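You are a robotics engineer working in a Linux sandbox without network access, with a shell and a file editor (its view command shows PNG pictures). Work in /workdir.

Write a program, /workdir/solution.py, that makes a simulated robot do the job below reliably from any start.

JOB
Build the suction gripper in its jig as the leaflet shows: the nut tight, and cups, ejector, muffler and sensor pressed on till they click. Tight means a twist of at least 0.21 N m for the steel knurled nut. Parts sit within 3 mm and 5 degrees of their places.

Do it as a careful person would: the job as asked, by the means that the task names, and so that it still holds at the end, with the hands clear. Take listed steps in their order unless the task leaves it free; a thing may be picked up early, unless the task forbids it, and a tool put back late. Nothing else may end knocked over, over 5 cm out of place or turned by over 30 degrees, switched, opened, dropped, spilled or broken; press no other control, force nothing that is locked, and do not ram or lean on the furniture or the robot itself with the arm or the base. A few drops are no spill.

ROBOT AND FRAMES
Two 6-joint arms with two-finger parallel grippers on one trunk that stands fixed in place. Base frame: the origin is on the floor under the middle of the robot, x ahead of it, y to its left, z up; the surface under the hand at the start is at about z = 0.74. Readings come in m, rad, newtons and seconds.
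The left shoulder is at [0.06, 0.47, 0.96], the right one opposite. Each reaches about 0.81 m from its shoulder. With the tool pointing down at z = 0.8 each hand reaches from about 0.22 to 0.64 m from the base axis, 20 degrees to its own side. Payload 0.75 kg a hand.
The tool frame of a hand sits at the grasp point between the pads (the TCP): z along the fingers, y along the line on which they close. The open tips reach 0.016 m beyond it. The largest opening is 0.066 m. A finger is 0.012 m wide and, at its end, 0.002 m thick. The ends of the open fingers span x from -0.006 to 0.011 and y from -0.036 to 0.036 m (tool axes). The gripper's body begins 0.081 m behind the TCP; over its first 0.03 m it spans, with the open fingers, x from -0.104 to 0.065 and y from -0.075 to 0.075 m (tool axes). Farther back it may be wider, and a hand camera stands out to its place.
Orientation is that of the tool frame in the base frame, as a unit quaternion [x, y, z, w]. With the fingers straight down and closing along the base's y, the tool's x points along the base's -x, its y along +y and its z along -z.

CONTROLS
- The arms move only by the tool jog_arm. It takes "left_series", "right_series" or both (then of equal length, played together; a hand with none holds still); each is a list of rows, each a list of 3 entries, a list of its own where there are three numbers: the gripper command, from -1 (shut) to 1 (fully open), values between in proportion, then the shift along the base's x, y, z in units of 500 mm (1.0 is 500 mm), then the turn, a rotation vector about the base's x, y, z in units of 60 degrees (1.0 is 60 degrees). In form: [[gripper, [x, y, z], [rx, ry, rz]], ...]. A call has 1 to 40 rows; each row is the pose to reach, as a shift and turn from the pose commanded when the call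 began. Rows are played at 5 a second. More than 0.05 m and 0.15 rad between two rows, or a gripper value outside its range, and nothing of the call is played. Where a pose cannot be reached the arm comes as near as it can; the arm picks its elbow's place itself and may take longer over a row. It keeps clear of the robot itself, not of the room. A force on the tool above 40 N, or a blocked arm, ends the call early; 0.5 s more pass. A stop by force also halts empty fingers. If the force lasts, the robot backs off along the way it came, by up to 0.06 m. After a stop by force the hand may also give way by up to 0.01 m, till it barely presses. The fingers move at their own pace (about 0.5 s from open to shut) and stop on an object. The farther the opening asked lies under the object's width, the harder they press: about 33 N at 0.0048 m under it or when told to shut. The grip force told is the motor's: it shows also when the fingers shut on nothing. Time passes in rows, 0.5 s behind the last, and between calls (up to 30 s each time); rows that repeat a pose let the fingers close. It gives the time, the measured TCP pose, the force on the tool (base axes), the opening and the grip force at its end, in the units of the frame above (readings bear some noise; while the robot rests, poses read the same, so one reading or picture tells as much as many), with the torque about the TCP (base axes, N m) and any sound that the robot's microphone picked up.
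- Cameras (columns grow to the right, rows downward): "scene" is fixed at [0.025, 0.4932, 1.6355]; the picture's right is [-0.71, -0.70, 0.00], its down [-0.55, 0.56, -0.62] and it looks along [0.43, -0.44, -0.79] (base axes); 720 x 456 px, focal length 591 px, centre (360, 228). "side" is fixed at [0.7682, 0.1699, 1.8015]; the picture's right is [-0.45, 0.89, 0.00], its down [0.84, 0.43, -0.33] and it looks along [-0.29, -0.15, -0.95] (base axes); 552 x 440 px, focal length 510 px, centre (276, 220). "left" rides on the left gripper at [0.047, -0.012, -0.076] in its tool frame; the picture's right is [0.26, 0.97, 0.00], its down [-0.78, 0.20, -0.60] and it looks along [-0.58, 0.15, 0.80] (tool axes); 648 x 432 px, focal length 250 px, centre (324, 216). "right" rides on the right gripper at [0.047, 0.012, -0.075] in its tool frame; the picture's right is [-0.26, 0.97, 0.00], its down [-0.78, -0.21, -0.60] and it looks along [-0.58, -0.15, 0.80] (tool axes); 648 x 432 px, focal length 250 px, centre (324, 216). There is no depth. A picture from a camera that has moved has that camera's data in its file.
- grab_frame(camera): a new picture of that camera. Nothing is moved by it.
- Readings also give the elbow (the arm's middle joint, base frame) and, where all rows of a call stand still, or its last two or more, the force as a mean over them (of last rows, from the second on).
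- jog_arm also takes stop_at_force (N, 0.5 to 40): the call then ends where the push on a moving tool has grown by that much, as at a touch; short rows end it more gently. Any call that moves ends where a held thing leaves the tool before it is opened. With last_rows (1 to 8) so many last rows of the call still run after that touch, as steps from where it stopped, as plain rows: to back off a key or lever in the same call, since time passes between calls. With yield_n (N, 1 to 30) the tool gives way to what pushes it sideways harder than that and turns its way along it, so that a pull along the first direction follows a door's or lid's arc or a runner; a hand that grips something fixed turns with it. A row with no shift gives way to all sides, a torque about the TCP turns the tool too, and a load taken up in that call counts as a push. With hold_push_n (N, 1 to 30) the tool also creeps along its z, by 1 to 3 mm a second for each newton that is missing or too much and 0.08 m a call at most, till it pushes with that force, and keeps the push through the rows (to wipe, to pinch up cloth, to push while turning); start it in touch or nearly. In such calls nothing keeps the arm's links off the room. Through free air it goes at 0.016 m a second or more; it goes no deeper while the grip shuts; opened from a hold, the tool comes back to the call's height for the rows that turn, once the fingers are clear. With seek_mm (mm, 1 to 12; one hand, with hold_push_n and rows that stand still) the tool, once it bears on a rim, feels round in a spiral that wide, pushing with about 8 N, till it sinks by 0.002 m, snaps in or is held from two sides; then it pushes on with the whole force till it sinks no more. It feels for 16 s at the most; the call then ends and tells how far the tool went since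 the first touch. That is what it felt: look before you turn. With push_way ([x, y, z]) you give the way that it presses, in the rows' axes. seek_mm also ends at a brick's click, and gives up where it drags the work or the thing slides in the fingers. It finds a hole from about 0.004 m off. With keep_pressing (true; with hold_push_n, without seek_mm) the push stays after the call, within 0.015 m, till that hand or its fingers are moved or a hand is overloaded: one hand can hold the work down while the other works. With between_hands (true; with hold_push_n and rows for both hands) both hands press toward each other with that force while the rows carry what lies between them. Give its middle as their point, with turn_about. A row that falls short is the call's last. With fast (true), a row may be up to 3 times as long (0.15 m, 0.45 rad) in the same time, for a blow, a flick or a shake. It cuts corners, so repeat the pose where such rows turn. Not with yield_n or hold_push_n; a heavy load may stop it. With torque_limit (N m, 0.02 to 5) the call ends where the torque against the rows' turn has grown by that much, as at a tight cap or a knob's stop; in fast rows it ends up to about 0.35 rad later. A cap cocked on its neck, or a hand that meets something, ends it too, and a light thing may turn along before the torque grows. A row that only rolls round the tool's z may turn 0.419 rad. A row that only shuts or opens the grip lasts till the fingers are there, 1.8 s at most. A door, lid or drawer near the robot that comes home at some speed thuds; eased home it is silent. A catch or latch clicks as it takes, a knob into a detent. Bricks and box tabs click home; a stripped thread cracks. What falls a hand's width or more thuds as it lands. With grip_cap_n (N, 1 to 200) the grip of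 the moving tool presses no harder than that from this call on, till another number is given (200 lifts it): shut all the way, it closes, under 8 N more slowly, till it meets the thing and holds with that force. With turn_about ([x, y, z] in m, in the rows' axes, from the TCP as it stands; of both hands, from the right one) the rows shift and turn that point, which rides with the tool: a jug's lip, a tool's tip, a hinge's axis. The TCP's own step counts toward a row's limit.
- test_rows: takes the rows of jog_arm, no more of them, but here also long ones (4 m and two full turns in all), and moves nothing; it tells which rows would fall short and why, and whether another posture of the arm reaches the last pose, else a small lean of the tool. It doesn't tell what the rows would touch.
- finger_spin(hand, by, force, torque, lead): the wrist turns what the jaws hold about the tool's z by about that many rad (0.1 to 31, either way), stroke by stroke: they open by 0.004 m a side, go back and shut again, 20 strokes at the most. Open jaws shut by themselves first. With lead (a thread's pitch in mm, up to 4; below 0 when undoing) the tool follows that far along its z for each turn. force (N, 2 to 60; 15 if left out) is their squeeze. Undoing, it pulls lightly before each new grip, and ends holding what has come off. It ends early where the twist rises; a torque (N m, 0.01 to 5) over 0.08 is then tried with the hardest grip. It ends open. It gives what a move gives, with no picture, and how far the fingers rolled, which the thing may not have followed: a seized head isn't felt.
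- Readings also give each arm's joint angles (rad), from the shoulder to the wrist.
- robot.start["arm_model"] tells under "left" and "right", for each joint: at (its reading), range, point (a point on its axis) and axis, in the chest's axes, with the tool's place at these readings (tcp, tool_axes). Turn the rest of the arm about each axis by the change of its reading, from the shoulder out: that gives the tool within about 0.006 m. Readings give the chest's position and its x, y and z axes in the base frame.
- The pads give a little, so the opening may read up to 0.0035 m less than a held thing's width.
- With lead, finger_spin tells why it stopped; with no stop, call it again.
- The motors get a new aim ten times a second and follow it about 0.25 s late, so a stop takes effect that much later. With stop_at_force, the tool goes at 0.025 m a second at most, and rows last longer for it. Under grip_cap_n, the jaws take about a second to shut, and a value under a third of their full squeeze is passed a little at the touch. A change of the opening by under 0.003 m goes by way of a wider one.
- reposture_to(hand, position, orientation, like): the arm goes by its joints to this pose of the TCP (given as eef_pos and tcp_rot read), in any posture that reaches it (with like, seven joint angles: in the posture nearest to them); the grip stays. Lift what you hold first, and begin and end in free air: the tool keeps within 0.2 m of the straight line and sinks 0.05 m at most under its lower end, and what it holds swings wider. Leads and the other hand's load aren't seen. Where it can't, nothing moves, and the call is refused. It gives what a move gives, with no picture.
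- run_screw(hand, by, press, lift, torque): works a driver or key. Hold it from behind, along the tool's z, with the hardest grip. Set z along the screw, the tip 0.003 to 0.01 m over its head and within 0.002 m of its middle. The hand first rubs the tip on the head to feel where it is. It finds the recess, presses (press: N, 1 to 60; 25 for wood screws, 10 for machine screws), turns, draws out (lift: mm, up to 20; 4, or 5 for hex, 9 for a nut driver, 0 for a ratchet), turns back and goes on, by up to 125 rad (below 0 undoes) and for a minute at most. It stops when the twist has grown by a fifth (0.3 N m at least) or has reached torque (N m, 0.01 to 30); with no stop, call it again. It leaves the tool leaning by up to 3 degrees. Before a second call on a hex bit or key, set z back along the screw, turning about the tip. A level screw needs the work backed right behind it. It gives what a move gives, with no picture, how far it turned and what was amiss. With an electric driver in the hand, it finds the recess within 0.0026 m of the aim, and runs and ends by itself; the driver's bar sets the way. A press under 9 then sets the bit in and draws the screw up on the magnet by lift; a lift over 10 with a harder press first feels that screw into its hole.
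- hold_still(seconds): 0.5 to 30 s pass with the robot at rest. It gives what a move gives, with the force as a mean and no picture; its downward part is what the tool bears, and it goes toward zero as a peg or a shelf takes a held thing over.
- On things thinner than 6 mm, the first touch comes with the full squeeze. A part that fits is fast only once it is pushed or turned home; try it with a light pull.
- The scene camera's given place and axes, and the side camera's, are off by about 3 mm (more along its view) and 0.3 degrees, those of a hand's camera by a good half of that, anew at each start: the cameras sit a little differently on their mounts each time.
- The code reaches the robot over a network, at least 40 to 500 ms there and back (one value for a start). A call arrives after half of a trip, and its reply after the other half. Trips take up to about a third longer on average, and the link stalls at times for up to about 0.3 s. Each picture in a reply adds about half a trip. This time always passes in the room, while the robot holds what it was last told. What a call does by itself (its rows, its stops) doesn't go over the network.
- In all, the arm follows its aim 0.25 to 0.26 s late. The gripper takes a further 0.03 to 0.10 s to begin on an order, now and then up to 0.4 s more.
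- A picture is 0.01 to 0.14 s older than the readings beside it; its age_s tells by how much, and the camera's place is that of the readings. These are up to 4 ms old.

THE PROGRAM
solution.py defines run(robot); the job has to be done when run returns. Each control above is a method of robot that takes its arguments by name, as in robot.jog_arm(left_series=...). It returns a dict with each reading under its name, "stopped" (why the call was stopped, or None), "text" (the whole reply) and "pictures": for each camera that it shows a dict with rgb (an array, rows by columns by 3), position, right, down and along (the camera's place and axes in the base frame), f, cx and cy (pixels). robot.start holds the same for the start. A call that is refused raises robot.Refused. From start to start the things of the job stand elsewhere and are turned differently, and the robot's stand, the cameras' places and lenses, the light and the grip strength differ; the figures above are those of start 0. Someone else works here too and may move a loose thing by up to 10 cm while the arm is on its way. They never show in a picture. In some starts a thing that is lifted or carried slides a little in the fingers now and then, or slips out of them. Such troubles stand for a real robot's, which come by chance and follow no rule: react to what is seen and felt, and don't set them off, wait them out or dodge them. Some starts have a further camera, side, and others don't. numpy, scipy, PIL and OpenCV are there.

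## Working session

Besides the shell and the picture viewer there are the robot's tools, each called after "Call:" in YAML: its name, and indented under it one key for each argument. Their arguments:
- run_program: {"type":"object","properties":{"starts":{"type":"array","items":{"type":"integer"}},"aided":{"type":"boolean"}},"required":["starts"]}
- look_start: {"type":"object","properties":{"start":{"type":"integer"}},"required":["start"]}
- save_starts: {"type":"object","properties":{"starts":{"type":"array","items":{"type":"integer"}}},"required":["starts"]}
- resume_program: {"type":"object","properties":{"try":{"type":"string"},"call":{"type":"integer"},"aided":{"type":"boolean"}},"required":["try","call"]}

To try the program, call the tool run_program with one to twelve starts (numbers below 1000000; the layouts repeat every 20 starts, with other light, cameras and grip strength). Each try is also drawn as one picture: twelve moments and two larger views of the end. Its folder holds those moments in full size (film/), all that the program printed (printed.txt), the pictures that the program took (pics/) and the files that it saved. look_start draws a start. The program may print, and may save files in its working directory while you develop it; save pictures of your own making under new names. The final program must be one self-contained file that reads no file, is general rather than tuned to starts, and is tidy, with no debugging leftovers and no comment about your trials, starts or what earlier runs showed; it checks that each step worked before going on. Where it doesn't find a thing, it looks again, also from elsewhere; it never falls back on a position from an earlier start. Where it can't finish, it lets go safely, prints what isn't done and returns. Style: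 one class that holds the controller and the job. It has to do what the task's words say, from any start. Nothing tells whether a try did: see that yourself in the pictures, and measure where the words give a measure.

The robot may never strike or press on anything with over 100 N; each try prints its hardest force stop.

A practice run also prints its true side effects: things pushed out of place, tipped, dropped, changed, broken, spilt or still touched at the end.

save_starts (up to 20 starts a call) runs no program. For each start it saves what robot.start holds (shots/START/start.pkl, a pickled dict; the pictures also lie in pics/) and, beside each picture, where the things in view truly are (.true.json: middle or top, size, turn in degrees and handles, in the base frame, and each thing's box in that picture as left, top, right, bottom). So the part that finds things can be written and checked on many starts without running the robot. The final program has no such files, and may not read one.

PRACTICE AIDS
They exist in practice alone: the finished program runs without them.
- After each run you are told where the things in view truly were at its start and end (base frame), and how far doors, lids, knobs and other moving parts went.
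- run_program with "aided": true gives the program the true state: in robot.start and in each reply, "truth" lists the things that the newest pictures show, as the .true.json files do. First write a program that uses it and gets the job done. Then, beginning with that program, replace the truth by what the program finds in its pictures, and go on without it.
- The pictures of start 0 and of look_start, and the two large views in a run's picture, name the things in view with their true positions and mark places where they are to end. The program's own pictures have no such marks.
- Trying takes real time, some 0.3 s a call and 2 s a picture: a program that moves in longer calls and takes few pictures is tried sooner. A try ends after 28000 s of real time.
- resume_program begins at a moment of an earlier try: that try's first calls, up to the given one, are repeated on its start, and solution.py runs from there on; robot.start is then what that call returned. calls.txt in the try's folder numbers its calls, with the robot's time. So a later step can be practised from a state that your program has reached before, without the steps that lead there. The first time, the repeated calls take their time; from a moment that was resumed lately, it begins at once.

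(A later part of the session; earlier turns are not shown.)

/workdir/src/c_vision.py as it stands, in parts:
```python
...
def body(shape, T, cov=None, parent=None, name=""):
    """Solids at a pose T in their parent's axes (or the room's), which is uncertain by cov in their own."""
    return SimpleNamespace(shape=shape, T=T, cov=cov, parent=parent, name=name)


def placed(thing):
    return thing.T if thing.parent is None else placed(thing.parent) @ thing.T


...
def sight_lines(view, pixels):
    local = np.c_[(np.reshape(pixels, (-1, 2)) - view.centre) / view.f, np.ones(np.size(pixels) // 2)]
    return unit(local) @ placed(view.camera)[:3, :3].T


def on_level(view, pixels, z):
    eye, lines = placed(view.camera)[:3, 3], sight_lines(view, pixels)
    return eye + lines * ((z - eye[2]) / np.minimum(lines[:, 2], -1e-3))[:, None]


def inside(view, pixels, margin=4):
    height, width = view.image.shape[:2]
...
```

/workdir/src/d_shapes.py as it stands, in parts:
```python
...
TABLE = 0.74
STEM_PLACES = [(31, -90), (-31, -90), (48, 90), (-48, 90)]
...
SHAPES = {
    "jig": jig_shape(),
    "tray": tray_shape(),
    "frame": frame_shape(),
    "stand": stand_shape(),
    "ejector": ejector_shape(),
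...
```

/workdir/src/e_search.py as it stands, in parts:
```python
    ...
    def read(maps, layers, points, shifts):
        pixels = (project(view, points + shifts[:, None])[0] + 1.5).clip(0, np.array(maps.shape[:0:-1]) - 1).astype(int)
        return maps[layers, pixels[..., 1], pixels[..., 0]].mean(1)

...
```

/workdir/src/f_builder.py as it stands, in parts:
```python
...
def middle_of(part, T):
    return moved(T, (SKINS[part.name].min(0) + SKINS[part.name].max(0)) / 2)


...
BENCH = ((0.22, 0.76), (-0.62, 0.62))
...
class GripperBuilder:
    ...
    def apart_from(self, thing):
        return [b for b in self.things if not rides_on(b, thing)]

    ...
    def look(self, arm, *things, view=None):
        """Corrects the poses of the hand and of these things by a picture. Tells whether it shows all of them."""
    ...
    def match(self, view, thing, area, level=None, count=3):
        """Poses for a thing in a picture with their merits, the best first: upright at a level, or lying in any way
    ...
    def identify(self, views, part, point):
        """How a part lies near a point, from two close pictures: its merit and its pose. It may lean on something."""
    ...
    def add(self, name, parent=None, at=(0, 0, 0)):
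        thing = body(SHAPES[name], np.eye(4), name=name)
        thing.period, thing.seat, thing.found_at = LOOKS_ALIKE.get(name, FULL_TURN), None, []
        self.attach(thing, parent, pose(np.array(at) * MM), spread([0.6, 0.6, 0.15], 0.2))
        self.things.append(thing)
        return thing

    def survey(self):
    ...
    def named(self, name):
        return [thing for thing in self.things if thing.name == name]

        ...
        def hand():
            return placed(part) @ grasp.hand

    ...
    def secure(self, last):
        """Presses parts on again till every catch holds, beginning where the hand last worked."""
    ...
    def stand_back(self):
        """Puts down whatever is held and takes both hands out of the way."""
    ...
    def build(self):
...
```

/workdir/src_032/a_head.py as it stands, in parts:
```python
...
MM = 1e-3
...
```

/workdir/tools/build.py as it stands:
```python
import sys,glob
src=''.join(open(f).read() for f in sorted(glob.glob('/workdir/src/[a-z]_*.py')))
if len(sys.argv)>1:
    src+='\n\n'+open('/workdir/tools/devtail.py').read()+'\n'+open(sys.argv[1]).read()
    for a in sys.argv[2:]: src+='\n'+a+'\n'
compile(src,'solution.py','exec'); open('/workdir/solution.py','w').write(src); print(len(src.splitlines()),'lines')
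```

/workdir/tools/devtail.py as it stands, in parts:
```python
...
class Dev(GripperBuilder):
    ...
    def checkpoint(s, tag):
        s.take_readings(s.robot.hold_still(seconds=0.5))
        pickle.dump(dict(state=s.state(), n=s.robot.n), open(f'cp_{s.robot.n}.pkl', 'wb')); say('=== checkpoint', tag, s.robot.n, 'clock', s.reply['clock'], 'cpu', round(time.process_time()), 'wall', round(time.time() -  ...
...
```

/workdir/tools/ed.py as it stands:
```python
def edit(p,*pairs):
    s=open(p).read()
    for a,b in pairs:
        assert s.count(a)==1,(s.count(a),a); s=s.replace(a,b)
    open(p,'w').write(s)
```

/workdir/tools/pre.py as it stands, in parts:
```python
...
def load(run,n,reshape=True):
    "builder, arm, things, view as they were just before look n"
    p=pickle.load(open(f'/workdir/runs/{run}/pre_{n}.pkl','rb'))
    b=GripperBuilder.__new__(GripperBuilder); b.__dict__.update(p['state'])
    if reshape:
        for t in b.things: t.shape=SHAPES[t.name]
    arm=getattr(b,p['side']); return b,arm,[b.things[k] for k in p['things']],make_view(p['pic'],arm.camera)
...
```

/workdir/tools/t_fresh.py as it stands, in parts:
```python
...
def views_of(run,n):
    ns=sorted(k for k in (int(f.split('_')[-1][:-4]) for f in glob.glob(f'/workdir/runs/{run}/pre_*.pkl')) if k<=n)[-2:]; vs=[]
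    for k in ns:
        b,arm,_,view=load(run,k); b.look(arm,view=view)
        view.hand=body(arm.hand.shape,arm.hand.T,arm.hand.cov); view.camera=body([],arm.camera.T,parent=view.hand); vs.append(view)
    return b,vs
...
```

```bash
cd /workdir; python3 - <<'EOF'
exec(open('tools/ed.py').read())
edit('src/c_vision.py',('''def on_level(view, pixels, z):
    eye, lines = placed(view.camera)[:3, 3], sight_lines(view, pixels)
    return eye + lines * ((z - eye[2]) / np.minimum(lines[:, 2], -1e-3))[:, None]


''',''))
EOF
cat > /tmp/t1.py <<'EOF'
exec(open('/workdir/tools/t_fresh.py').read().split("if __name__")[0])
import time
for run,n,name,point,old,true in [c for c in cases if (c[0],c[1]) in (('032_start105',838),('032_start105',846),('032_start115',493),('032_start119',636),('031_start100',903),('031_start107',211))]:
    b,vs=views_of(run,n); part=b.add(name); b.things=b.apart_from(part); t=time.time(); m,T=b.identify(vs,part,point)
    print(run,n,name,old,'->',round(m,2),None if T is None else int(np.linalg.norm(middle_of(part,T)*1e3-true)),round(time.time()-t),'s')
# the survey's first view: jig with nothing known
run='032_start110'; ns=sorted(int(f.split('_')[-1][:-4]) for f in glob.glob(f'/workdir/runs/{run}/pre_*.pkl'))
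b,arm,_,view=load(run,ns[0]); b.look(arm,view=view); view.hand=body(arm.hand.shape,arm.hand.T,arm.hand.cov); view.camera=body([],arm.camera.T,parent=view.hand)
jig=b.add('jig'); print([(round(m,2),(T[:3,3]*1e3).round()) for m,T in b.match(view,jig,BENCH,TABLE)[:2]])
EOF
OMP_NUM_THREADS=1 python3 /tmp/t1.py; grep -m3 "match" runs/032_start110/log.txt | cut -c1-150
cat > exp12.py <<'EOF'
def job(b):
    for t in b.things: t.shape=SHAPES[t.name]
    b.catches=5
    last=min(b.named('cup'),key=lambda p:np.linalg.norm(p.T[:2,3]/MM-STEM_PLACES[0]))
    b.secure(last); b.stand_back(); print('done',b.catches)
EOF
python3 tools/build.py exp12.py "RESUME='/workdir/runs/032_start106/cp_963.pkl'" "WALL=1500"
```

```text
031_start100 903 cup 0.76 -> 0.71 0 9 s
031_start107 211 stem 0.75 -> 0.68 0 6 s
032_start105 838 cup 0.45 -> 0.45 0 11 s
032_start105 846 cup 0.84 -> 0.12 291 9 s
032_start115 493 ejector 0.65 -> 0.36 139 8 s
032_start119 636 nut 0.55 -> 0.29 1341 5 s
[(0.75, array([552.,  37., 740.])), (0.48, array([552.,  36., 740.]))]
15 match jig [(0.75, [543.0, 36.0, 740.0], 7, 0), (0.48, [552.0, 36.0, 740.0], -173, 0), (0.14, [605.0, -33.0, 740.0], 87, 0)]
30 match frame [(0.78, [649.0, -157.0, 754.0], 16, 0), (0.41, [649.0, -157.0, 754.0], -164, 0), (0.09, [730.0, -138.0, 754.0], 106, 0)]
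32 match flange [(0.56, [757.0, 80.0, 740.0], 0, 0), (0.56, [740.0, 207.0, 740.0], 0, 0), (0.46, [759.0, -66.0, 740.0], 0, 0)]
2197 lines
```

Call:
resume_program:
  try: "032_start106"
  call: 963
  aided: true

```text
start 106: the program ran to its end; ended at 2122 s after 75 calls; force stops 0; side effects: none; picture: runs/037_start106/film.png
truly, at the start (base frame, m): round tool flange middle [0.38, -0.101, 0.767], turned -61.0 degrees; orange gripper frame middle [0.615, -0.211, 0.761], turned -100.0 degrees; steel cup stem middle [0.592, 0.43, 0.779], turned -80.0 degrees; red spring sleeve middle [0.533, 0.42, 0.758], turned -80.0 degrees; steel cup stem middle [0.601, 0.376, 0.779], turned -80.0 degrees; red spring sleeve middle [0.542, 0.366, 0.758], turned -80.0 degrees; steel cup stem middle [0.611, 0.322, 0.779], turned -80.0 degrees; red spring sleeve middle [0.552, 0.312, 0.758], turned -80.0 degrees; steel cup stem middle [0.62, 0.268, 0.779], turned -80.0 degrees; red spring sleeve middle [0.561, 0.258, 0.758], turned -80.0 degrees; blue suction cup middle [0.474, 0.41, 0.764], turned -80.0 degrees; blue suction cup middle [0.483, 0.356, 0.764], turned -80.0 degrees; blue suction cup middle [0.492, 0.302, 0.764], turned -80.0 degrees; blue suction cup middle [0.502, 0.248, 0.764], turned -80.0 degrees; steel knurled nut middle [0.478, -0.178, 0.747], turned -104.0 degrees; black vacuum ejector middle [0.473, -0.259, 0.752], turned -104.0 degrees
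truly, at the end (base frame, m): round tool flange middle [0.535, 0.03, 0.777], turned -1.0 degrees; orange gripper frame middle [0.535, 0.03, 0.791], turned -90.0 degrees; steel cup stem middle [0.487, 0.12, 0.793], turned -124.0 degrees; red spring sleeve middle [0.487, 0.121, 0.802], turned -116.0 degrees; red spring sleeve middle [0.583, 0.12, 0.802], turned -106.0 degrees; red spring sleeve middle [0.503, -0.06, 0.802], turned -136.0 degrees; red spring sleeve middle [0.565, -0.06, 0.802], turned -101.0 degrees; blue suction cup middle [0.487, 0.12, 0.828], turned -120.0 degrees; blue suction cup middle [0.583, 0.12, 0.828], turned -90.0 degrees; blue suction cup middle [0.504, -0.06, 0.828], turned -135.0 degrees; blue suction cup middle [0.566, -0.06, 0.828], turned -135.0 degrees; steel knurled nut middle [0.535, 0.03, 0.799], turned 161.0 degrees; black vacuum ejector middle [0.529, 0.082, 0.805], turned -91.0 degrees; yellow vacuum sensor middle [0.535, -0.022, 0.805], turned -90.0 degrees; white exhaust muffler middle [0.541, 0.082, 0.826], turned 14.0 degrees; small black block middle [0.562, -0.4, 0.749], turned -89.0 degrees
done 7
calls 1038
```

```bash
cd /workdir; grep -E "note|Error|#" runs/037_start106/log.txt | sed -E 's/array//g; s/ +/ /g' | cut -c1-200
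```

```text
note press_again cup False catches 5 of 7 call 979
note press_again sensor False catches 5 of 7 call 979
 # 990 jog_arm None ['heard: snap']
note press_again cup True catches 6 of 7 call 993
note press_again cup False catches 6 of 7 call 1009
note press_again muffler False catches 6 of 7 call 1024
 # 1032 jog_arm None ['heard: snap']
note press_again ejector True catches 7 of 7 call 1036
```

```bash
cd /workdir; python3 - <<'EOF'
import re,glob,collections
R=collections.defaultdict(list)
for d in sorted(glob.glob('runs/029_start*')+glob.glob('runs/03[012]_start*')):
    seen=collections.defaultdict(list)
    for l in open(d+'/log.txt'):
        if 'checkpoint' in l: break
        m=re.match(r'\d+ match (\w+) \[\(([\d.]+), \[([^\]]*)\]',l)
        if m: seen[m.group(1)].append((float(m.group(2)),m.group(3)))
    for k,v in seen.items(): R[k].append((max(v)[0],len(v),d[5:],v))
for k,v in R.items():
    v.sort(); print(k,len(v),'lowest',[(a,n) for a,n,_,_ in v[:7]],'median',v[len(v)//2][0],'multi',sum(n>1 for _,n,_,_ in v))
    for a,n,d,w in v:
        if n>1 and k in('flange','nut','holder'): print('     ',d,[(m,p.replace('.0','')[:9]) for m,p in w][:4])
EOF
```

```text
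jig 24 lowest [(0.72, 1), (0.74, 1), (0.74, 1), (0.74, 1), (0.75, 1), (0.76, 1), (0.78, 1)] median 0.81 multi 0
frame 24 lowest [(0.57, 1), (0.58, 1), (0.63, 1), (0.64, 1), (0.64, 1), (0.64, 1), (0.65, 1)] median 0.67 multi 0
flange 24 lowest [(0.56, 1), (0.64, 1), (0.65, 1), (0.65, 1), (0.66, 1), (0.74, 1), (0.74, 1)] median 0.76 multi 4
      032_start117 [(0.49, '734, 177,'), (0.48, '737, 197,'), (0.19, '732, -57,'), (0.13, '462, -427')]
      031_start107 [(0.48, '729, 129,'), (0.76, '424, -127')]
      031_start109 [(0.53, '747, 24, '), (0.76, '400, -113')]
      031_start102 [(0.45, '759, 34, '), (0.46, '757, 33, '), (0.21, '759, -93,'), (0.22, '752, -173')]
holder 24 lowest [(0.55, 1), (0.6, 1), (0.62, 1), (0.65, 1), (0.65, 1), (0.66, 1), (0.66, 1)] median 0.75 multi 0
ejector 24 lowest [(0.82, 1), (0.82, 1), (0.83, 1), (0.83, 1), (0.83, 1), (0.83, 1), (0.83, 1)] median 0.87 multi 0
sensor 24 lowest [(0.59, 1), (0.63, 2), (0.64, 1), (0.64, 1), (0.67, 2), (0.69, 2), (0.69, 2)] median 0.73 multi 10
nut 24 lowest [(0.68, 1), (0.69, 1), (0.7, 1), (0.74, 1), (0.74, 1), (0.75, 1), (0.75, 1)] median 0.78 multi 0
tray 24 lowest [(0.57, 1), (0.58, 1), (0.58, 1), (0.63, 1), (0.64, 1), (0.68, 4), (0.69, 4)] median 0.74 multi 5
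```

```bash
cd /workdir; python3 - <<'EOF'
import json,glob,numpy as np
w={}
for f in glob.glob('/workdir/shots/*/pics/*.true.json'):
    d=json.load(open(f)); d=d if isinstance(d,list) else d.get('things',d)
    for t in d:
        c=np.array(t.get('centre',t.get('middle',[0,0,0]))); w.setdefault(t['name'],[]).append(c)
for k,v in w.items(): print(k,np.min(v,0)[:2],np.max(v,0)[:2])
EOF
grep -n "BENCH" src/*.py; grep -h "match" runs/031_start102/log.txt | head -8 | cut -c1-170;  grep -h "match" runs/032_start110/log.txt | head -8 | cut -c1-170; ls runs/032_start110/o_00[23]*
```

```text
round tool flange [ 0.352 -0.173] [ 0.496 -0.017]
orange gripper frame [ 0.594 -0.246] [ 0.653 -0.174]
steel cup stem [0.45  0.204] [0.683 0.46 ]
red spring sleeve [0.395 0.2  ] [0.623 0.445]
blue suction cup [0.339 0.178] [0.563 0.451]
steel knurled nut [ 0.366 -0.278] [ 0.542 -0.116]
black vacuum ejector [ 0.36  -0.315] [ 0.491 -0.192]
src/f_builder.py:92:BENCH = ((0.22, 0.76), (-0.62, 0.62))
src/f_builder.py:592:            best = max([best, *self.match(self.view_of(spot), thing, BENCH, level)], key=lambda result: result[0])
src/f_builder.py:638:                leads += [(merit, middle_of(part, T)) for merit, T in self.match(self.view_of(spot), part, BENCH)]
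15 match jig [(0.84, [534.0, 20.0, 740.0], -2, 0), (0.55, [534.0, 20.0, 740.0], 176, 0), (0.19, [580.0, 55.0, 740.0], 88, 0)]
30 match frame [(0.66, [595.0, -258.0, 754.0], -1, 0), (0.28, [595.0, -258.0, 754.0], 179, 0), (0.11, [594.0, -362.0, 754.0], 180, 0)]
32 match flange [(0.45, [759.0, 34.0, 740.0], 0, 0), (0.4, [753.0, 176.0, 740.0], 0, 0), (0.37, [750.0, -104.0, 740.0], 0, 0)]
34 match flange [(0.46, [757.0, 33.0, 740.0], 0, 0), (0.42, [761.0, 187.0, 740.0], 0, 0), (0.29, [757.0, -100.0, 740.0], 0, 0)]
34 match flange [(0.21, [759.0, -93.0, 740.0], 0, 0), (0.19, [753.0, -123.0, 740.0], 0, 0), (0.08, [614.0, -431.0, 740.0], 0, 0)]
36 match flange [(0.22, [752.0, -173.0, 740.0], 0, 0), (0.16, [716.0, -186.0, 740.0], 0, 0), (0.1, [613.0, -425.0, 740.0], 0, 0)]
38 match flange [(0.11, [758.0, -186.0, 740.0], 0, 0), (0.09, [613.0, -425.0, 740.0], 0, 0), (0.05, [606.0, -354.0, 740.0], 0, 0)]
41 match flange [(0.77, [396.0, -42.0, 740.0], 0, 0), (0.47, [767.0, 169.0, 740.0], 0, 0), (0.38, [744.0, -175.0, 740.0], 0, 0)]
15 match jig [(0.75, [543.0, 36.0, 740.0], 7, 0), (0.48, [552.0, 36.0, 740.0], -173, 0), (0.14, [605.0, -33.0, 740.0], 87, 0)]
30 match frame [(0.78, [649.0, -157.0, 754.0], 16, 0), (0.41, [649.0, -157.0, 754.0], -164, 0), (0.09, [730.0, -138.0, 754.0], 106, 0)]
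32 match flange [(0.56, [757.0, 80.0, 740.0], 0, 0), (0.56, [740.0, 207.0, 740.0], 0, 0), (0.46, [759.0, -66.0, 740.0], 0, 0)]
34 match holder [(0.77, [689.0, -382.0, 740.0], 7, 0), (0.61, [690.0, -382.0, 740.0], 37, 0), (0.6, [689.0, -382.0, 740.0], 79, 0)]
34 match ejector [(0.85, [517.0, -219.0, 740.0], -29, 0), (0.65, [517.0, -219.0, 740.0], 153, 0), (0.36, [514.0, -221.0, 740.0], -85, 0)]
34 match sensor [(0.75, [666.0, -309.0, 740.0], 35, 0), (0.58, [667.0, -309.0, 740.0], -143, 0), (0.57, [667.0, -309.0, 740.0], -146, 0)]
34 match nut [(0.85, [429.0, -249.0, 740.0], 0, 0), (0.6, [730.0, 231.0, 740.0], 0, 0), (0.51, [406.0, -139.0, 740.0], 0, 0)]
37 match tray [(0.79, [594.0, 361.0, 740.0], 7, 0), (0.41, [594.0, 361.0, 740.0], -173, 0), (0.21, [620.0, 330.0, 740.0], -83, 0)]
runs/032_start110/o_0021.jpg
runs/032_start110/o_0024.jpg
runs/032_start110/o_0026.jpg
runs/032_start110/o_0028.jpg
runs/032_start110/o_0030.jpg
runs/032_start110/o_0032.jpg
runs/032_start110/o_0034.jpg
runs/032_start110/o_0037.jpg
```

```bash
cd /workdir; python3 - <<'EOF'
import cv2,numpy as np
a=[cv2.resize(cv2.imread(f'runs/{r}/o_{n:04d}.jpg'),None,fx=0.66,fy=0.66,interpolation=cv2.INTER_AREA) for r,n in (('032_start110',32),('031_start102',32))]
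cv2.imwrite('v/a.png',np.hstack(a))
EOF
```

```text
(no output)
```

View /workdir/v/a.png

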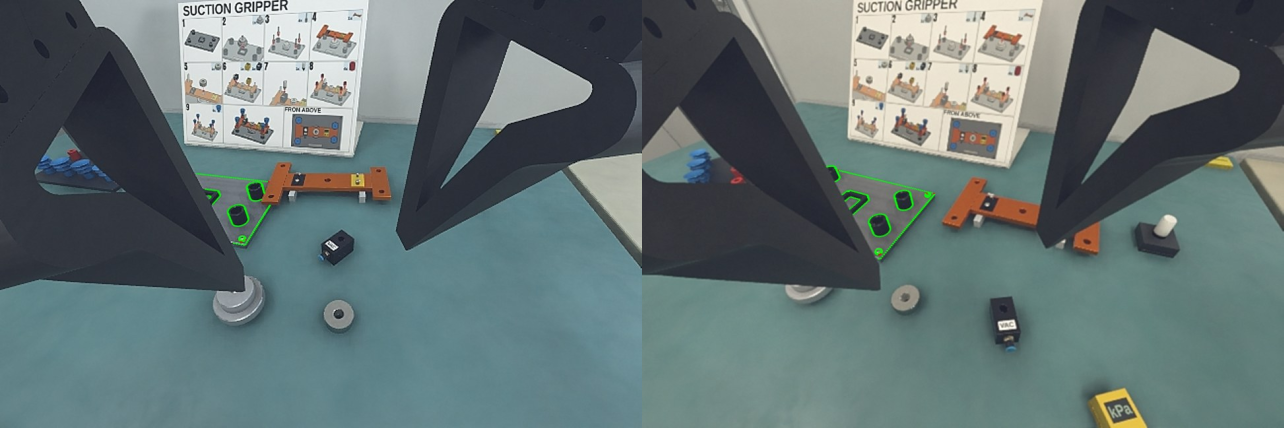

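```bash
cd /workdir; sed -i 's/^BENCH = ((0.22, 0.76), (-0.62, 0.62))/BENCH = ((0.22, 0.715), (-0.62, 0.62))/' src/f_builder.py
cat > exp13.py <<'EOF'
def job(b):
    step=Dev.do_step; survey=Dev.survey; k=[0]
    def do_step(s,*a): step(s,*a); k[0]+=1; s.todo=k[0]+1; s.checkpoint(f'{k[0]}')
    def do_survey(s): survey(s); s.todo=1; s.checkpoint('0')
    Dev.do_step=do_step; Dev.survey=do_survey
    b.build(); print('steps',k[0],'catches',b.catches)
EOF
python3 tools/build.py exp13.py "WALL=6000"; rm -rf src_038; cp -r src src_038
df -h /workdir | tail -1; du -sh runs
```

```text
2196 lines
/dev/vda        252G   20G   62G  24% /
18G	runs
```

Call:
run_program:
  starts: [200,201,202,203,204,205,206,207,208,209,210,211]
  aided: false

```text
start 200: the program ran to its end; ended at 2637 s after 1131 calls; force stops 0; side effects: none; picture: runs/038_start200/film.png
truly, at the start (base frame, m): round tool flange middle [0.415, -0.173, 0.767], turned -69.0 degrees; orange gripper frame middle [0.606, -0.197, 0.761], turned -93.0 degrees; steel cup stem middle [0.594, 0.439, 0.779], turned -90.0 degrees; red spring sleeve middle [0.534, 0.439, 0.758], turned -90.0 degrees; steel cup stem middle [0.595, 0.384, 0.779], turned -90.0 degrees; red spring sleeve middle [0.535, 0.384, 0.758], turned -90.0 degrees; steel cup stem middle [0.595, 0.329, 0.779], turned -90.0 degrees; red spring sleeve middle [0.535, 0.329, 0.758], turned -90.0 degrees; steel cup stem middle [0.596, 0.274, 0.779], turned -90.0 degrees; red spring sleeve middle [0.536, 0.274, 0.758], turned -90.0 degrees; blue suction cup middle [0.474, 0.438, 0.764], turned -90.0 degrees; blue suction cup middle [0.475, 0.383, 0.764], turned -90.0 degrees; blue suction cup middle [0.475,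 0.328, 0.764], turned -90.0 degrees; blue suction cup middle [0.476, 0.273, 0.764], turned -90.0 degrees; steel knurled nut middle [0.403, -0.247, 0.747], turned -90.0 degrees; black vacuum ejector middle [0.464, -0.295, 0.752], turned -112.0 degrees
truly, at the end (base frame, m): round tool flange middle [0.535, 0.03, 0.777], turned -90.0 degrees; orange gripper frame middle [0.535, 0.03, 0.791], turned -90.0 degrees; steel cup stem middle [0.487, 0.12, 0.793], turned -136.0 degrees; red spring sleeve middle [0.487, 0.12, 0.802], turned -134.0 degrees; steel cup stem middle [0.583, 0.12, 0.793], turned -102.0 degrees; red spring sleeve middle [0.583, 0.12, 0.802], turned -104.0 degrees; steel cup stem middle [0.504, -0.06, 0.793], turned -148.0 degrees; red spring sleeve middle [0.505, -0.06, 0.802], turned -150.0 degrees; steel cup stem middle [0.566, -0.06, 0.793], turned -146.0 degrees; red spring sleeve middle [0.566, -0.059, 0.802], turned -134.0 degrees; blue suction cup middle [0.487, 0.12, 0.828], turned -135.0 degrees; blue suction cup middle [0.583, 0.12, 0.828], turned -106.0 degrees; blue suction cup middle [0.504, -0.06, 0.828], turned -152.0 degrees; blue suction cup middle [0.566, -0.06, 0.828], turned -135.0 degrees; steel knurled nut middle [0.535, 0.03, 0.799], turned -79.0 degrees; black vacuum ejector middle [0.529, 0.082, 0.805], turned -90.0 degrees
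steps 18 catches 7
calls 1131

start 201: the program ran to its end; ended at 1831 s after 841 calls; force stops 0; side effects: none; picture: runs/038_start201/film.png
truly, at the start (base frame, m): round tool flange middle [0.401, -0.138, 0.767], turned -86.0 degrees; orange gripper frame middle [0.625, -0.195, 0.761], turned -100.0 degrees; steel cup stem middle [0.563, 0.404, 0.779], turned -91.0 degrees; red spring sleeve middle [0.503, 0.405, 0.758], turned -91.0 degrees; steel cup stem middle [0.561, 0.349, 0.779], turned -91.0 degrees; red spring sleeve middle [0.501, 0.35, 0.758], turned -91.0 degrees; steel cup stem middle [0.56, 0.294, 0.779], turned -91.0 degrees; red spring sleeve middle [0.5, 0.295, 0.758], turned -91.0 degrees; steel cup stem middle [0.558, 0.239, 0.779], turned -91.0 degrees; red spring sleeve middle [0.498, 0.24, 0.758], turned -91.0 degrees; blue suction cup middle [0.443, 0.407, 0.764], turned -91.0 degrees; blue suction cup middle [0.441, 0.352, 0.764], turned -91.0 degrees; blue suction cup middle [0.44, 0.297, 0.764], turned -91.0 degrees; blue suction cup middle [0.439, 0.242, 0.764], turned -91.0 degrees; steel knurled nut middle [0.403, -0.248, 0.747], turned -81.0 degrees; black vacuum ejector middle [0.431, -0.309, 0.752], turned -128.0 degrees
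truly, at the end (base frame, m): round tool flange middle [0.535, 0.03, 0.777], turned -91.0 degrees; orange gripper frame middle [0.535, 0.03, 0.791], turned -90.0 degrees; steel cup stem middle [0.487, 0.12, 0.793], turned -135.0 degrees; red spring sleeve middle [0.487, 0.12, 0.802], turned -134.0 degrees; steel cup stem middle [0.583, 0.12, 0.793], turned -104.0 degrees; red spring sleeve middle [0.583, 0.12, 0.802], turned -103.0 degrees; steel cup stem middle [0.504, -0.06, 0.793], turned -136.0 degrees; red spring sleeve middle [0.504, -0.06, 0.802], turned -132.0 degrees; steel cup stem middle [0.566, -0.06, 0.793], turned -137.0 degrees; red spring sleeve middle [0.566, -0.06, 0.802], turned -121.0 degrees; blue suction cup middle [0.487, 0.12, 0.828], turned -136.0 degrees; blue suction cup middle [0.583, 0.12, 0.828], turned -121.0 degrees; blue suction cup middle [0.504, -0.06, 0.828], turned -135.0 degrees; blue suction cup middle [0.566, -0.06, 0.828], turned -119.0 degrees; steel knurled nut middle [0.535, 0.03, 0.799], turned 12.0 degrees; black vacuum ejector middle [0.529, 0.083, 0.805], turned -91.0 degrees
steps 18 catches 7
calls 841

start 202: the program ran to its end; ended at 1718 s after 863 calls; force stops 0; side effects: none; picture: runs/038_start202/film.png
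truly, at the start (base frame, m): round tool flange middle [0.398, -0.037, 0.767], turned -101.0 degrees; orange gripper frame middle [0.606, -0.246, 0.761], turned -89.0 degrees; steel cup stem middle [0.631, 0.381, 0.779], turned -119.0 degrees; red spring sleeve middle [0.579, 0.41, 0.758], turned -119.0 degrees; steel cup stem middle [0.604, 0.333, 0.779], turned -119.0 degrees; red spring sleeve middle [0.552, 0.362, 0.758], turned -119.0 degrees; steel cup stem middle [0.577, 0.285, 0.779], turned -119.0 degrees; red spring sleeve middle [0.525, 0.315, 0.758], turned -119.0 degrees; steel cup stem middle [0.55, 0.237, 0.779], turned -119.0 degrees; red spring sleeve middle [0.498, 0.267, 0.758], turned -119.0 degrees; blue suction cup middle [0.527, 0.44, 0.764], turned -119.0 degrees; blue suction cup middle [0.5, 0.392, 0.764], turned -119.0 degrees; blue suction cup middle [0.472, 0.344, 0.764], turned -119.0 degrees; blue suction cup middle [0.445, 0.296, 0.764], turned -119.0 degrees; steel knurled nut middle [0.423, -0.158, 0.747], turned -109.0 degrees; black vacuum ejector middle [0.438, -0.271, 0.752], turned -61.0 degrees
truly, at the end (base frame, m): round tool flange middle [0.535, 0.03, 0.777], turned -91.0 degrees; orange gripper frame middle [0.535, 0.03, 0.791], turned -90.0 degrees; steel cup stem middle [0.487, 0.12, 0.793], turned -148.0 degrees; red spring sleeve middle [0.487, 0.12, 0.802], turned -151.0 degrees; steel cup stem middle [0.583, 0.12, 0.793], turned -129.0 degrees; red spring sleeve middle [0.583, 0.12, 0.802], turned -138.0 degrees; steel cup stem middle [0.504, -0.06, 0.793], turned -164.0 degrees; red spring sleeve middle [0.504, -0.06, 0.802], turned -170.0 degrees; steel cup stem middle [0.566, -0.06, 0.793], turned -146.0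 degrees; red spring sleeve middle [0.566, -0.06, 0.802], turned -151.0 degrees; blue suction cup middle [0.487, 0.12, 0.828], turned -151.0 degrees; blue suction cup middle [0.583, 0.12, 0.828], turned -151.0 degrees; blue suction cup middle [0.504, -0.06, 0.828], turned -179.0 degrees; blue suction cup middle [0.566, -0.06, 0.828], turned -162.0 degrees; steel knurled nut middle [0.535, 0.03, 0.799], turned -42.0 degrees; black vacuum ejector middle [0.529, 0.082, 0.805], turned -91.0 degrees
steps 18 catches 7
calls 863

start 203: the program ran to its end; ended at 2066 s after 916 calls; force stops 1, the hardest at 40 N; side effects: none; picture: runs/038_start203/film.png
truly, at the start (base frame, m): round tool flange middle [0.399, -0.139, 0.767], turned -58.0 degrees; orange gripper frame middle [0.631, -0.214, 0.761], turned -74.0 degrees; steel cup stem middle [0.53, 0.382, 0.779], turned -86.0 degrees; red spring sleeve middle [0.47, 0.378, 0.758], turned -86.0 degrees; steel cup stem middle [0.534, 0.327, 0.779], turned -86.0 degrees; red spring sleeve middle [0.474, 0.323, 0.758], turned -86.0 degrees; steel cup stem middle [0.537, 0.272, 0.779], turned -86.0 degrees; red spring sleeve middle [0.478, 0.268, 0.758], turned -86.0 degrees; steel cup stem middle [0.541, 0.217, 0.779], turned -86.0 degrees; red spring sleeve middle [0.481, 0.213, 0.758], turned -86.0 degrees; blue suction cup middle [0.411, 0.374, 0.764], turned -86.0 degrees; blue suction cup middle [0.414, 0.319, 0.764], turned -86.0 degrees; blue suction cup middle [0.418, 0.264, 0.764], turned -86.0 degrees; blue suction cup middle [0.421, 0.209, 0.764], turned -86.0 degrees; steel knurled nut middle [0.489, -0.233, 0.747], turned -94.0 degrees; black vacuum ejector middle [0.378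, -0.301, 0.752], turned -67.0 degrees
truly, at the end (base frame, m): round tool flange middle [0.535, 0.03, 0.777], turned -1.0 degrees; orange gripper frame middle [0.534, 0.03, 0.791], turned -90.0 degrees; steel cup stem middle [0.487, 0.121, 0.793], turned -123.0 degrees; red spring sleeve middle [0.487, 0.121, 0.802], turned -119.0 degrees; steel cup stem middle [0.583, 0.12, 0.793], turned -107.0 degrees; red spring sleeve middle [0.582, 0.12, 0.802], turned -91.0 degrees; steel cup stem middle [0.504, -0.06, 0.793], turned -135.0 degrees; red spring sleeve middle [0.504, -0.06, 0.802], turned -136.0 degrees; steel cup stem middle [0.566, -0.06, 0.793], turned -137.0 degrees; red spring sleeve middle [0.566, -0.06, 0.802], turned -135.0 degrees; blue suction cup middle [0.487, 0.121, 0.828], turned -120.0 degrees; blue suction cup middle [0.583, 0.12, 0.828], turned -88.0 degrees; blue suction cup middle [0.504, -0.06, 0.828], turned -136.0 degrees; blue suction cup middle [0.566, -0.06, 0.828], turned -120.0 degrees; steel knurled nut middle [0.535, 0.03, 0.799], turned 168.0 degrees; black vacuum ejector middle [0.528, 0.082, 0.805], turned -91.0 degrees
steps 18 catches 7
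calls 916

start 204: the program ran to its end; ended at 1859 s after 875 calls; force stops 0; side effects: none; picture: runs/038_start204/film.png
truly, at the start (base frame, m): round tool flange middle [0.451, -0.141, 0.767], turned -114.0 degrees; orange gripper frame middle [0.604, -0.195, 0.761], turned -94.0 degrees; steel cup stem middle [0.582, 0.397, 0.779], turned -117.0 degrees; red spring sleeve middle [0.529, 0.424, 0.758], turned -117.0 degrees; steel cup stem middle [0.558, 0.348, 0.779], turned -117.0 degrees; red spring sleeve middle [0.504, 0.375, 0.758], turned -117.0 degrees; steel cup stem middle [0.533, 0.299, 0.779], turned -117.0 degrees; red spring sleeve middle [0.479, 0.325, 0.758], turned -117.0 degrees; steel cup stem middle [0.508, 0.249, 0.779], turned -117.0 degrees; red spring sleeve middle [0.455, 0.276, 0.758], turned -117.0 degrees; blue suction cup middle [0.475, 0.451, 0.764], turned -117.0 degrees; blue suction cup middle [0.45, 0.402, 0.764], turned -117.0 degrees; blue suction cup middle [0.426, 0.352, 0.764], turned -117.0 degrees; blue suction cup middle [0.401, 0.303, 0.764], turned -117.0 degrees; steel knurled nut middle [0.388, -0.227, 0.747], turned -96.0 degrees; black vacuum ejector middle [0.483, -0.212, 0.752], turned -103.0 degrees
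truly, at the end (base frame, m): round tool flange middle [0.535, 0.03, 0.777], turned 180.0 degrees; orange gripper frame middle [0.535, 0.03, 0.791], turned -90.0 degrees; steel cup stem middle [0.487, 0.12, 0.793], turned -147.0 degrees; red spring sleeve middle [0.486, 0.12, 0.802], turned -150.0 degrees; steel cup stem middle [0.583, 0.12, 0.793], turned -133.0 degrees; red spring sleeve middle [0.583, 0.12, 0.802], turned -136.0 degrees; steel cup stem middle [0.504, -0.06, 0.793], turned -167.0 degrees; red spring sleeve middle [0.504, -0.06, 0.802], turned -166.0 degrees; steel cup stem middle [0.566, -0.06, 0.793], turned -167.0 degrees; red spring sleeve middle [0.566, -0.06, 0.802], turned -166.0 degrees; blue suction cup middle [0.487, 0.12, 0.828], turned -166.0 degrees; blue suction cup middle [0.583, 0.12, 0.828], turned -120.0 degrees; blue suction cup middle [0.504, -0.06, 0.828], turned 179.0 degrees; blue suction cup middle [0.566, -0.06, 0.828], turned -163.0 degrees; steel knurled nut middle [0.535, 0.03, 0.799], turned -72.0 degrees; black vacuum ejector middle [0.529, 0.082, 0.805], turned -91.0 degrees
steps 18 catches 7
calls 875

start 205: the program ran to its end; ended at 1788 s after 867 calls; force stops 0; side effects: none; picture: runs/038_start205/film.png
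truly, at the start (base frame, m): round tool flange middle [0.374, -0.103, 0.767], turned -92.0 degrees; orange gripper frame middle [0.617, -0.193, 0.761], turned -89.0 degrees; steel cup stem middle [0.55, 0.369, 0.779], turned -96.0 degrees; red spring sleeve middle [0.49, 0.375, 0.758], turned -96.0 degrees; steel cup stem middle [0.545, 0.314, 0.779], turned -96.0 degrees; red spring sleeve middle [0.485, 0.32, 0.758], turned -96.0 degrees; steel cup stem middle [0.539, 0.259, 0.779], turned -96.0 degrees; red spring sleeve middle [0.479, 0.265, 0.758], turned -96.0 degrees; steel cup stem middle [0.534, 0.204, 0.779], turned -96.0 degrees; red spring sleeve middle [0.474, 0.21, 0.758], turned -96.0 degrees; blue suction cup middle [0.431, 0.381, 0.764], turned -96.0 degrees; blue suction cup middle [0.425, 0.326, 0.764], turned -96.0 degrees; blue suction cup middle [0.42, 0.271, 0.764], turned -96.0 degrees; blue suction cup middle [0.414, 0.216, 0.764], turned -96.0 degrees; steel knurled nut middle [0.501, -0.204, 0.747], turned -97.0 degrees; black vacuum ejector middle [0.457, -0.273, 0.752], turned -90.0 degrees
truly, at the end (base frame, m): round tool flange middle [0.535, 0.03, 0.777], turned -90.0 degrees; orange gripper frame middle [0.535, 0.03, 0.791], turned -90.0 degrees; steel cup stem middle [0.487, 0.12, 0.793], turned -120.0 degrees; red spring sleeve middle [0.486, 0.121, 0.802], turned -120.0 degrees; steel cup stem middle [0.583, 0.121, 0.793], turned -121.0 degrees; red spring sleeve middle [0.583, 0.121, 0.802], turned -119.0 degrees; steel cup stem middle [0.504, -0.06, 0.793], turned -135.0 degrees; red spring sleeve middle [0.504, -0.06, 0.802], turned -134.0 degrees; steel cup stem middle [0.566, -0.059, 0.793], turned -136.0 degrees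; red spring sleeve middle [0.567, -0.059, 0.802], turned -121.0 degrees; blue suction cup middle [0.487, 0.12, 0.828], turned -120.0 degrees; blue suction cup middle [0.583, 0.121, 0.828], turned -120.0 degrees; blue suction cup middle [0.504, -0.06, 0.828], turned -136.0 degrees; blue suction cup middle [0.566, -0.059, 0.828], turned -119.0 degrees; steel knurled nut middle [0.535, 0.03, 0.799], turned 156.0 degrees; black vacuum ejector middle [0.529, 0.082, 0.805], turned -90.0 degrees
steps 18 catches 7
calls 867

start 206: the program ran to its end; ended at 1872 s after 894 calls; force stops 0; side effects: none; picture: runs/038_start206/film.png
truly, at the start (base frame, m): round tool flange middle [0.38, -0.101, 0.767], turned -61.0 degrees; orange gripper frame middle [0.615, -0.211, 0.761], turned -100.0 degrees; steel cup stem middle [0.592, 0.431, 0.779], turned -80.0 degrees; red spring sleeve middle [0.533, 0.42, 0.758], turned -80.0 degrees; steel cup stem middle [0.601, 0.376, 0.779], turned -80.0 degrees; red spring sleeve middle [0.542, 0.366, 0.758], turned -80.0 degrees; steel cup stem middle [0.611, 0.322, 0.779], turned -80.0 degrees; red spring sleeve middle [0.551, 0.312, 0.758], turned -80.0 degrees; steel cup stem middle [0.62, 0.268, 0.779], turned -80.0 degrees; red spring sleeve middle [0.561, 0.258, 0.758], turned -80.0 degrees; blue suction cup middle [0.474, 0.41, 0.764], turned -80.0 degrees; blue suction cup middle [0.483, 0.356, 0.764], turned -80.0 degrees; blue suction cup middle [0.492, 0.302, 0.764], turned -80.0 degrees; blue suction cup middle [0.501, 0.248, 0.764], turned -80.0 degrees; steel knurled nut middle [0.478, -0.178, 0.747], turned -104.0 degrees; black vacuum ejector middle [0.473, -0.259, 0.752], turned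 -104.0 degrees
truly, at the end (base frame, m): round tool flange middle [0.535, 0.03, 0.777], turned -90.0 degrees; orange gripper frame middle [0.535, 0.03, 0.791], turned -90.0 degrees; steel cup stem middle [0.487, 0.12, 0.793], turned -123.0 degrees; red spring sleeve middle [0.487, 0.12, 0.802], turned -117.0 degrees; steel cup stem middle [0.583, 0.121, 0.793], turned -102.0 degrees; red spring sleeve middle [0.582, 0.121, 0.802], turned -90.0 degrees; steel cup stem middle [0.504, -0.06, 0.793], turned -136.0 degrees; red spring sleeve middle [0.504, -0.06, 0.802], turned -134.0 degrees; steel cup stem middle [0.566, -0.06, 0.793], turned -137.0 degrees; red spring sleeve middle [0.566, -0.06, 0.802], turned -133.0 degrees; blue suction cup middle [0.487, 0.12, 0.828], turned -121.0 degrees; blue suction cup middle [0.583, 0.121, 0.828], turned -87.0 degrees; blue suction cup middle [0.504, -0.06, 0.828], turned -135.0 degrees; blue suction cup middle [0.566, -0.06, 0.828], turned -134.0 degrees; steel knurled nut middle [0.535, 0.03, 0.799], turned 153.0 degrees; black vacuum ejector middle [0.529, 0.082, 0.805], turned -90.0 degrees
steps 18 catches 7
calls 894

start 207: the program ran to its end; ended at 1657 s after 823 calls; force stops 0; side effects: none; picture: runs/038_start207/film.png
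truly, at the start (base frame, m): round tool flange middle [0.42, -0.123, 0.767], turned -57.0 degrees; orange gripper frame middle [0.622, -0.192, 0.761], turned -95.0 degrees; steel cup stem middle [0.556, 0.423, 0.779], turned -69.0 degrees; red spring sleeve middle [0.499, 0.401, 0.758], turned -69.0 degrees; steel cup stem middle [0.575, 0.371, 0.779], turned -69.0 degrees; red spring sleeve middle [0.519, 0.35, 0.758], turned -69.0 degrees; steel cup stem middle [0.594, 0.32, 0.779], turned -69.0 degrees; red spring sleeve middle [0.538, 0.298, 0.758], turned -69.0 degrees; steel cup stem middle [0.614, 0.268, 0.779], turned -69.0 degrees; red spring sleeve middle [0.558, 0.247, 0.758], turned -69.0 degrees; blue suction cup middle [0.443, 0.38, 0.764], turned -69.0 degrees; blue suction cup middle [0.463, 0.329, 0.764], turned -69.0 degrees; blue suction cup middle [0.482, 0.277, 0.764], turned -69.0 degrees; blue suction cup middle [0.502, 0.226, 0.764], turned -69.0 degrees; steel knurled nut middle [0.458, -0.21, 0.747], turned -91.0 degrees; black vacuum ejector middle [0.381, -0.23, 0.752], turned -83.0 degrees
truly, at the end (base frame, m): round tool flange middle [0.535, 0.03, 0.777], turned -1.0 degrees; orange gripper frame middle [0.535, 0.03, 0.791], turned -90.0 degrees; steel cup stem middle [0.487, 0.12, 0.793], turned -103.0 degrees; red spring sleeve middle [0.487, 0.12, 0.802], turned -105.0 degrees; steel cup stem middle [0.583, 0.12, 0.793], turned -90.0 degrees; red spring sleeve middle [0.583, 0.12, 0.802], turned -90.0 degrees; steel cup stem middle [0.504, -0.06, 0.793], turned -136.0 degrees; red spring sleeve middle [0.504, -0.06, 0.802], turned -120.0 degrees; steel cup stem middle [0.566, -0.06, 0.793], turned -138.0 degrees; red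 spring sleeve middle [0.566, -0.06, 0.802], turned -119.0 degrees; blue suction cup middle [0.487, 0.12, 0.828], turned -105.0 degrees; blue suction cup middle [0.583, 0.12, 0.828], turned -77.0 degrees; blue suction cup middle [0.504, -0.06, 0.828], turned -121.0 degrees; blue suction cup middle [0.566, -0.06, 0.828], turned -121.0 degrees; steel knurled nut middle [0.535, 0.03, 0.799], turned -24.0 degrees; black vacuum ejector middle [0.529, 0.082, 0.805], turned -91.0 degrees
steps 18 catches 7
calls 823

start 208: the program ran to its end; ended at 2059 s after 839 calls; force stops 0; side effects: none; picture: runs/038_start208/film.png
truly, at the start (base frame, m): round tool flange middle [0.465, -0.146, 0.767], turned -97.0 degrees; orange gripper frame middle [0.631, -0.243, 0.761], turned -97.0 degrees; steel cup stem middle [0.469, 0.423, 0.779], turned -63.0 degrees; red spring sleeve middle [0.415, 0.395, 0.758], turned -63.0 degrees; steel cup stem middle [0.494, 0.374, 0.779], turned -63.0 degrees; red spring sleeve middle [0.441, 0.346, 0.758], turned -63.0 degrees; steel cup stem middle [0.519, 0.325, 0.779], turned -63.0 degrees; red spring sleeve middle [0.466, 0.298, 0.758], turned -63.0 degrees; steel cup stem middle [0.545, 0.276, 0.779], turned -63.0 degrees; red spring sleeve middle [0.491, 0.249, 0.758], turned -63.0 degrees; blue suction cup middle [0.362, 0.368, 0.764], turned -63.0 degrees; blue suction cup middle [0.387, 0.319, 0.764], turned -63.0 degrees; blue suction cup middle [0.413, 0.27, 0.764], turned -63.0 degrees; blue suction cup middle [0.438, 0.221, 0.764], turned -63.0 degrees; steel knurled nut middle [0.366, -0.171, 0.747], turned -57.0 degrees; black vacuum ejector middle [0.426, -0.275, 0.752], turned -76.0 degrees
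truly, at the end (base frame, m): round tool flange middle [0.535, 0.03, 0.777], turned 179.0 degrees; orange gripper frame middle [0.534, 0.03, 0.791], turned -90.0 degrees; red spring sleeve middle [0.487, 0.12, 0.802], turned -89.0 degrees; steel cup stem middle [0.583, 0.12, 0.793], turned -90.0 degrees; red spring sleeve middle [0.583, 0.12, 0.802], turned -73.0 degrees; steel cup stem middle [0.504, -0.06, 0.793], turned -124.0 degrees; red spring sleeve middle [0.503, -0.06, 0.802], turned -120.0 degrees; steel cup stem middle [0.566, -0.06, 0.793], turned -124.0 degrees; red spring sleeve middle [0.565, -0.06, 0.802], turned -104.0 degrees; blue suction cup middle [0.487, 0.12, 0.828], turned -90.0 degrees; blue suction cup middle [0.583, 0.12, 0.828], turned -90.0 degrees; blue suction cup middle [0.504, -0.06, 0.828], turned -106.0 degrees; blue suction cup middle [0.566, -0.06, 0.828], turned -105.0 degrees; steel knurled nut middle [0.535, 0.03, 0.799], turned -43.0 degrees; black vacuum ejector middle [0.528, 0.082, 0.805], turned -90.0 degrees; yellow vacuum sensor middle [0.534, -0.022, 0.805], turned -90.0 degrees
steps 18 catches 7
calls 839

start 209: the program ran to its end; ended at 1933 s after 865 calls; force stops 0; side effects: none; picture: runs/038_start209/film.png
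truly, at the start (base frame, m): round tool flange middle [0.401, -0.111, 0.767], turned -86.0 degrees; orange gripper frame middle [0.645, -0.187, 0.761], turned -84.0 degrees; steel cup stem middle [0.623, 0.379, 0.779], turned -120.0 degrees; red spring sleeve middle [0.571, 0.409, 0.758], turned -120.0 degrees; steel cup stem middle [0.595, 0.331, 0.779], turned -120.0 degrees; red spring sleeve middle [0.543, 0.361, 0.758], turned -120.0 degrees; steel cup stem middle [0.568, 0.284, 0.779], turned -120.0 degrees; red spring sleeve middle [0.516, 0.313, 0.758], turned -120.0 degrees; steel cup stem middle [0.54, 0.236, 0.779], turned -120.0 degrees; red spring sleeve middle [0.488, 0.266, 0.758], turned -120.0 degrees; blue suction cup middle [0.519, 0.439, 0.764], turned -120.0 degrees; blue suction cup middle [0.491, 0.391, 0.764], turned -120.0 degrees; blue suction cup middle [0.464, 0.343, 0.764], turned -120.0 degrees; blue suction cup middle [0.436, 0.296, 0.764], turned -120.0 degrees; steel knurled nut middle [0.47, -0.142, 0.747], turned -95.0 degrees; black vacuum ejector middle [0.491, -0.294, 0.752], turned -89.0 degrees
truly, at the end (base frame, m): round tool flange middle [0.535, 0.03, 0.777], turned -91.0 degrees; orange gripper frame middle [0.535, 0.031, 0.791], turned -90.0 degrees; steel cup stem middle [0.487, 0.12, 0.793], turned -147.0 degrees; red spring sleeve middle [0.486, 0.12, 0.802], turned -164.0 degrees; steel cup stem middle [0.583, 0.12, 0.793], turned -135.0 degrees; red spring sleeve middle [0.582, 0.12, 0.802], turned -136.0 degrees; steel cup stem middle [0.504, -0.06, 0.793], turned -179.0 degrees; red spring sleeve middle [0.504, -0.06, 0.802], turned -179.0 degrees; steel cup stem middle [0.566, -0.06, 0.793], turned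 -169.0 degrees; red spring sleeve middle [0.566, -0.06, 0.802], turned -165.0 degrees; blue suction cup middle [0.487, 0.12, 0.828], turned -166.0 degrees; blue suction cup middle [0.583, 0.12, 0.828], turned -135.0 degrees; blue suction cup middle [0.504, -0.06, 0.828], turned 180.0 degrees; blue suction cup middle [0.566, -0.06, 0.828], turned -163.0 degrees; steel knurled nut middle [0.535, 0.03, 0.799], turned 179.0 degrees; black vacuum ejector middle [0.529, 0.083, 0.805], turned -91.0 degrees
steps 18 catches 7
calls 865

start 210: the program ran to its end; ended at 1857 s after 819 calls; force stops 0; side effects: none; picture: runs/038_start210/film.png
truly, at the start (base frame, m): round tool flange middle [0.381, -0.128, 0.767], turned -94.0 degrees; orange gripper frame middle [0.618, -0.174, 0.761], turned -81.0 degrees; steel cup stem middle [0.681, 0.43, 0.779], turned -89.0 degrees; red spring sleeve middle [0.621, 0.429, 0.758], turned -89.0 degrees; steel cup stem middle [0.682, 0.375, 0.779], turned -89.0 degrees; red spring sleeve middle [0.622, 0.374, 0.758], turned -89.0 degrees; steel cup stem middle [0.682, 0.32, 0.779], turned -89.0 degrees; red spring sleeve middle [0.622, 0.319, 0.758], turned -89.0 degrees; steel cup stem middle [0.683, 0.265, 0.779], turned -89.0 degrees; red spring sleeve middle [0.623, 0.264, 0.758], turned -89.0 degrees; blue suction cup middle [0.561, 0.429, 0.764], turned -89.0 degrees; blue suction cup middle [0.562, 0.374, 0.764], turned -89.0 degrees; blue suction cup middle [0.562, 0.319, 0.764], turned -89.0 degrees; blue suction cup middle [0.563, 0.264, 0.764], turned -89.0 degrees; steel knurled nut middle [0.389, -0.241, 0.747], turned -106.0 degrees; black vacuum ejector middle [0.475, -0.217, 0.752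], turned -124.0 degrees
truly, at the end (base frame, m): round tool flange middle [0.535, 0.03, 0.777], turned -91.0 degrees; orange gripper frame middle [0.535, 0.031, 0.791], turned -90.0 degrees; steel cup stem middle [0.487, 0.121, 0.793], turned -135.0 degrees; red spring sleeve middle [0.487, 0.12, 0.802], turned -120.0 degrees; steel cup stem middle [0.583, 0.12, 0.793], turned -104.0 degrees; red spring sleeve middle [0.582, 0.12, 0.802], turned -104.0 degrees; steel cup stem middle [0.504, -0.06, 0.793], turned -137.0 degrees; red spring sleeve middle [0.504, -0.059, 0.802], turned -149.0 degrees; steel cup stem middle [0.566, -0.06, 0.793], turned -149.0 degrees; red spring sleeve middle [0.566, -0.06, 0.802], turned -137.0 degrees; blue suction cup middle [0.487, 0.121, 0.828], turned -120.0 degrees; blue suction cup middle [0.583, 0.12, 0.828], turned -105.0 degrees; blue suction cup middle [0.504, -0.06, 0.828], turned -135.0 degrees; blue suction cup middle [0.566, -0.06, 0.828], turned -135.0 degrees; steel knurled nut middle [0.535, 0.03, 0.799], turned -18.0 degrees; black vacuum ejector middle [0.529, 0.083, 0.805], turned -91.0 degrees
steps 18 catches 7
calls 819

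start 211: the program ran to its end; ended at 1888 s after 884 calls; force stops 0; side effects: none; picture: runs/038_start211/film.png
truly, at the start (base frame, m): round tool flange middle [0.363, -0.063, 0.767], turned -119.0 degrees; orange gripper frame middle [0.634, -0.197, 0.761], turned -87.0 degrees; steel cup stem middle [0.656, 0.424, 0.779], turned -82.0 degrees; red spring sleeve middle [0.597, 0.415, 0.758], turned -82.0 degrees; steel cup stem middle [0.664, 0.37, 0.779], turned -82.0 degrees; red spring sleeve middle [0.605, 0.361, 0.758], turned -82.0 degrees; steel cup stem middle [0.672, 0.315, 0.779], turned -82.0 degrees; red spring sleeve middle [0.613, 0.307, 0.758], turned -82.0 degrees; steel cup stem middle [0.68, 0.261, 0.779], turned -82.0 degrees; red spring sleeve middle [0.621, 0.252, 0.758], turned -82.0 degrees; blue suction cup middle [0.537, 0.407, 0.764], turned -82.0 degrees; blue suction cup middle [0.545, 0.352, 0.764], turned -82.0 degrees; blue suction cup middle [0.553, 0.298, 0.764], turned -82.0 degrees; blue suction cup middle [0.561, 0.243, 0.764], turned -82.0 degrees; steel knurled nut middle [0.456, -0.153, 0.747], turned -105.0 degrees; black vacuum ejector middle [0.474, -0.252, 0.752], turned -132.0 degrees
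truly, at the end (base frame, m): round tool flange middle [0.535, 0.03, 0.777], turned -91.0 degrees; orange gripper frame middle [0.534, 0.031, 0.791], turned -90.0 degrees; steel cup stem middle [0.487, 0.12, 0.793], turned -123.0 degrees; red spring sleeve middle [0.487, 0.12, 0.802], turned -118.0 degrees; steel cup stem middle [0.583, 0.12, 0.793], turned -104.0 degrees; red spring sleeve middle [0.583, 0.12, 0.802], turned -105.0 degrees; steel cup stem middle [0.504, -0.06, 0.793], turned -103.0 degrees; red spring sleeve middle [0.504, -0.06, 0.802], turned -137.0 degrees; steel cup stem middle [0.566, -0.059, 0.793], turned -134.0 degrees; red spring sleeve middle [0.566, -0.06, 0.802], turned -168.0 degrees; blue suction cup middle [0.487, 0.12, 0.828], turned -120.0 degrees; blue suction cup middle [0.583, 0.12, 0.828], turned -89.0 degrees; blue suction cup middle [0.504, -0.06, 0.828], turned -131.0 degrees; blue suction cup middle [0.566, -0.059, 0.828], turned -135.0 degrees; steel knurled nut middle [0.535, 0.03, 0.799], turned 151.0 degrees; black vacuum ejector middle [0.528, 0.083, 0.805], turned -90.0 degrees
steps 18 catches 7
calls 884
```

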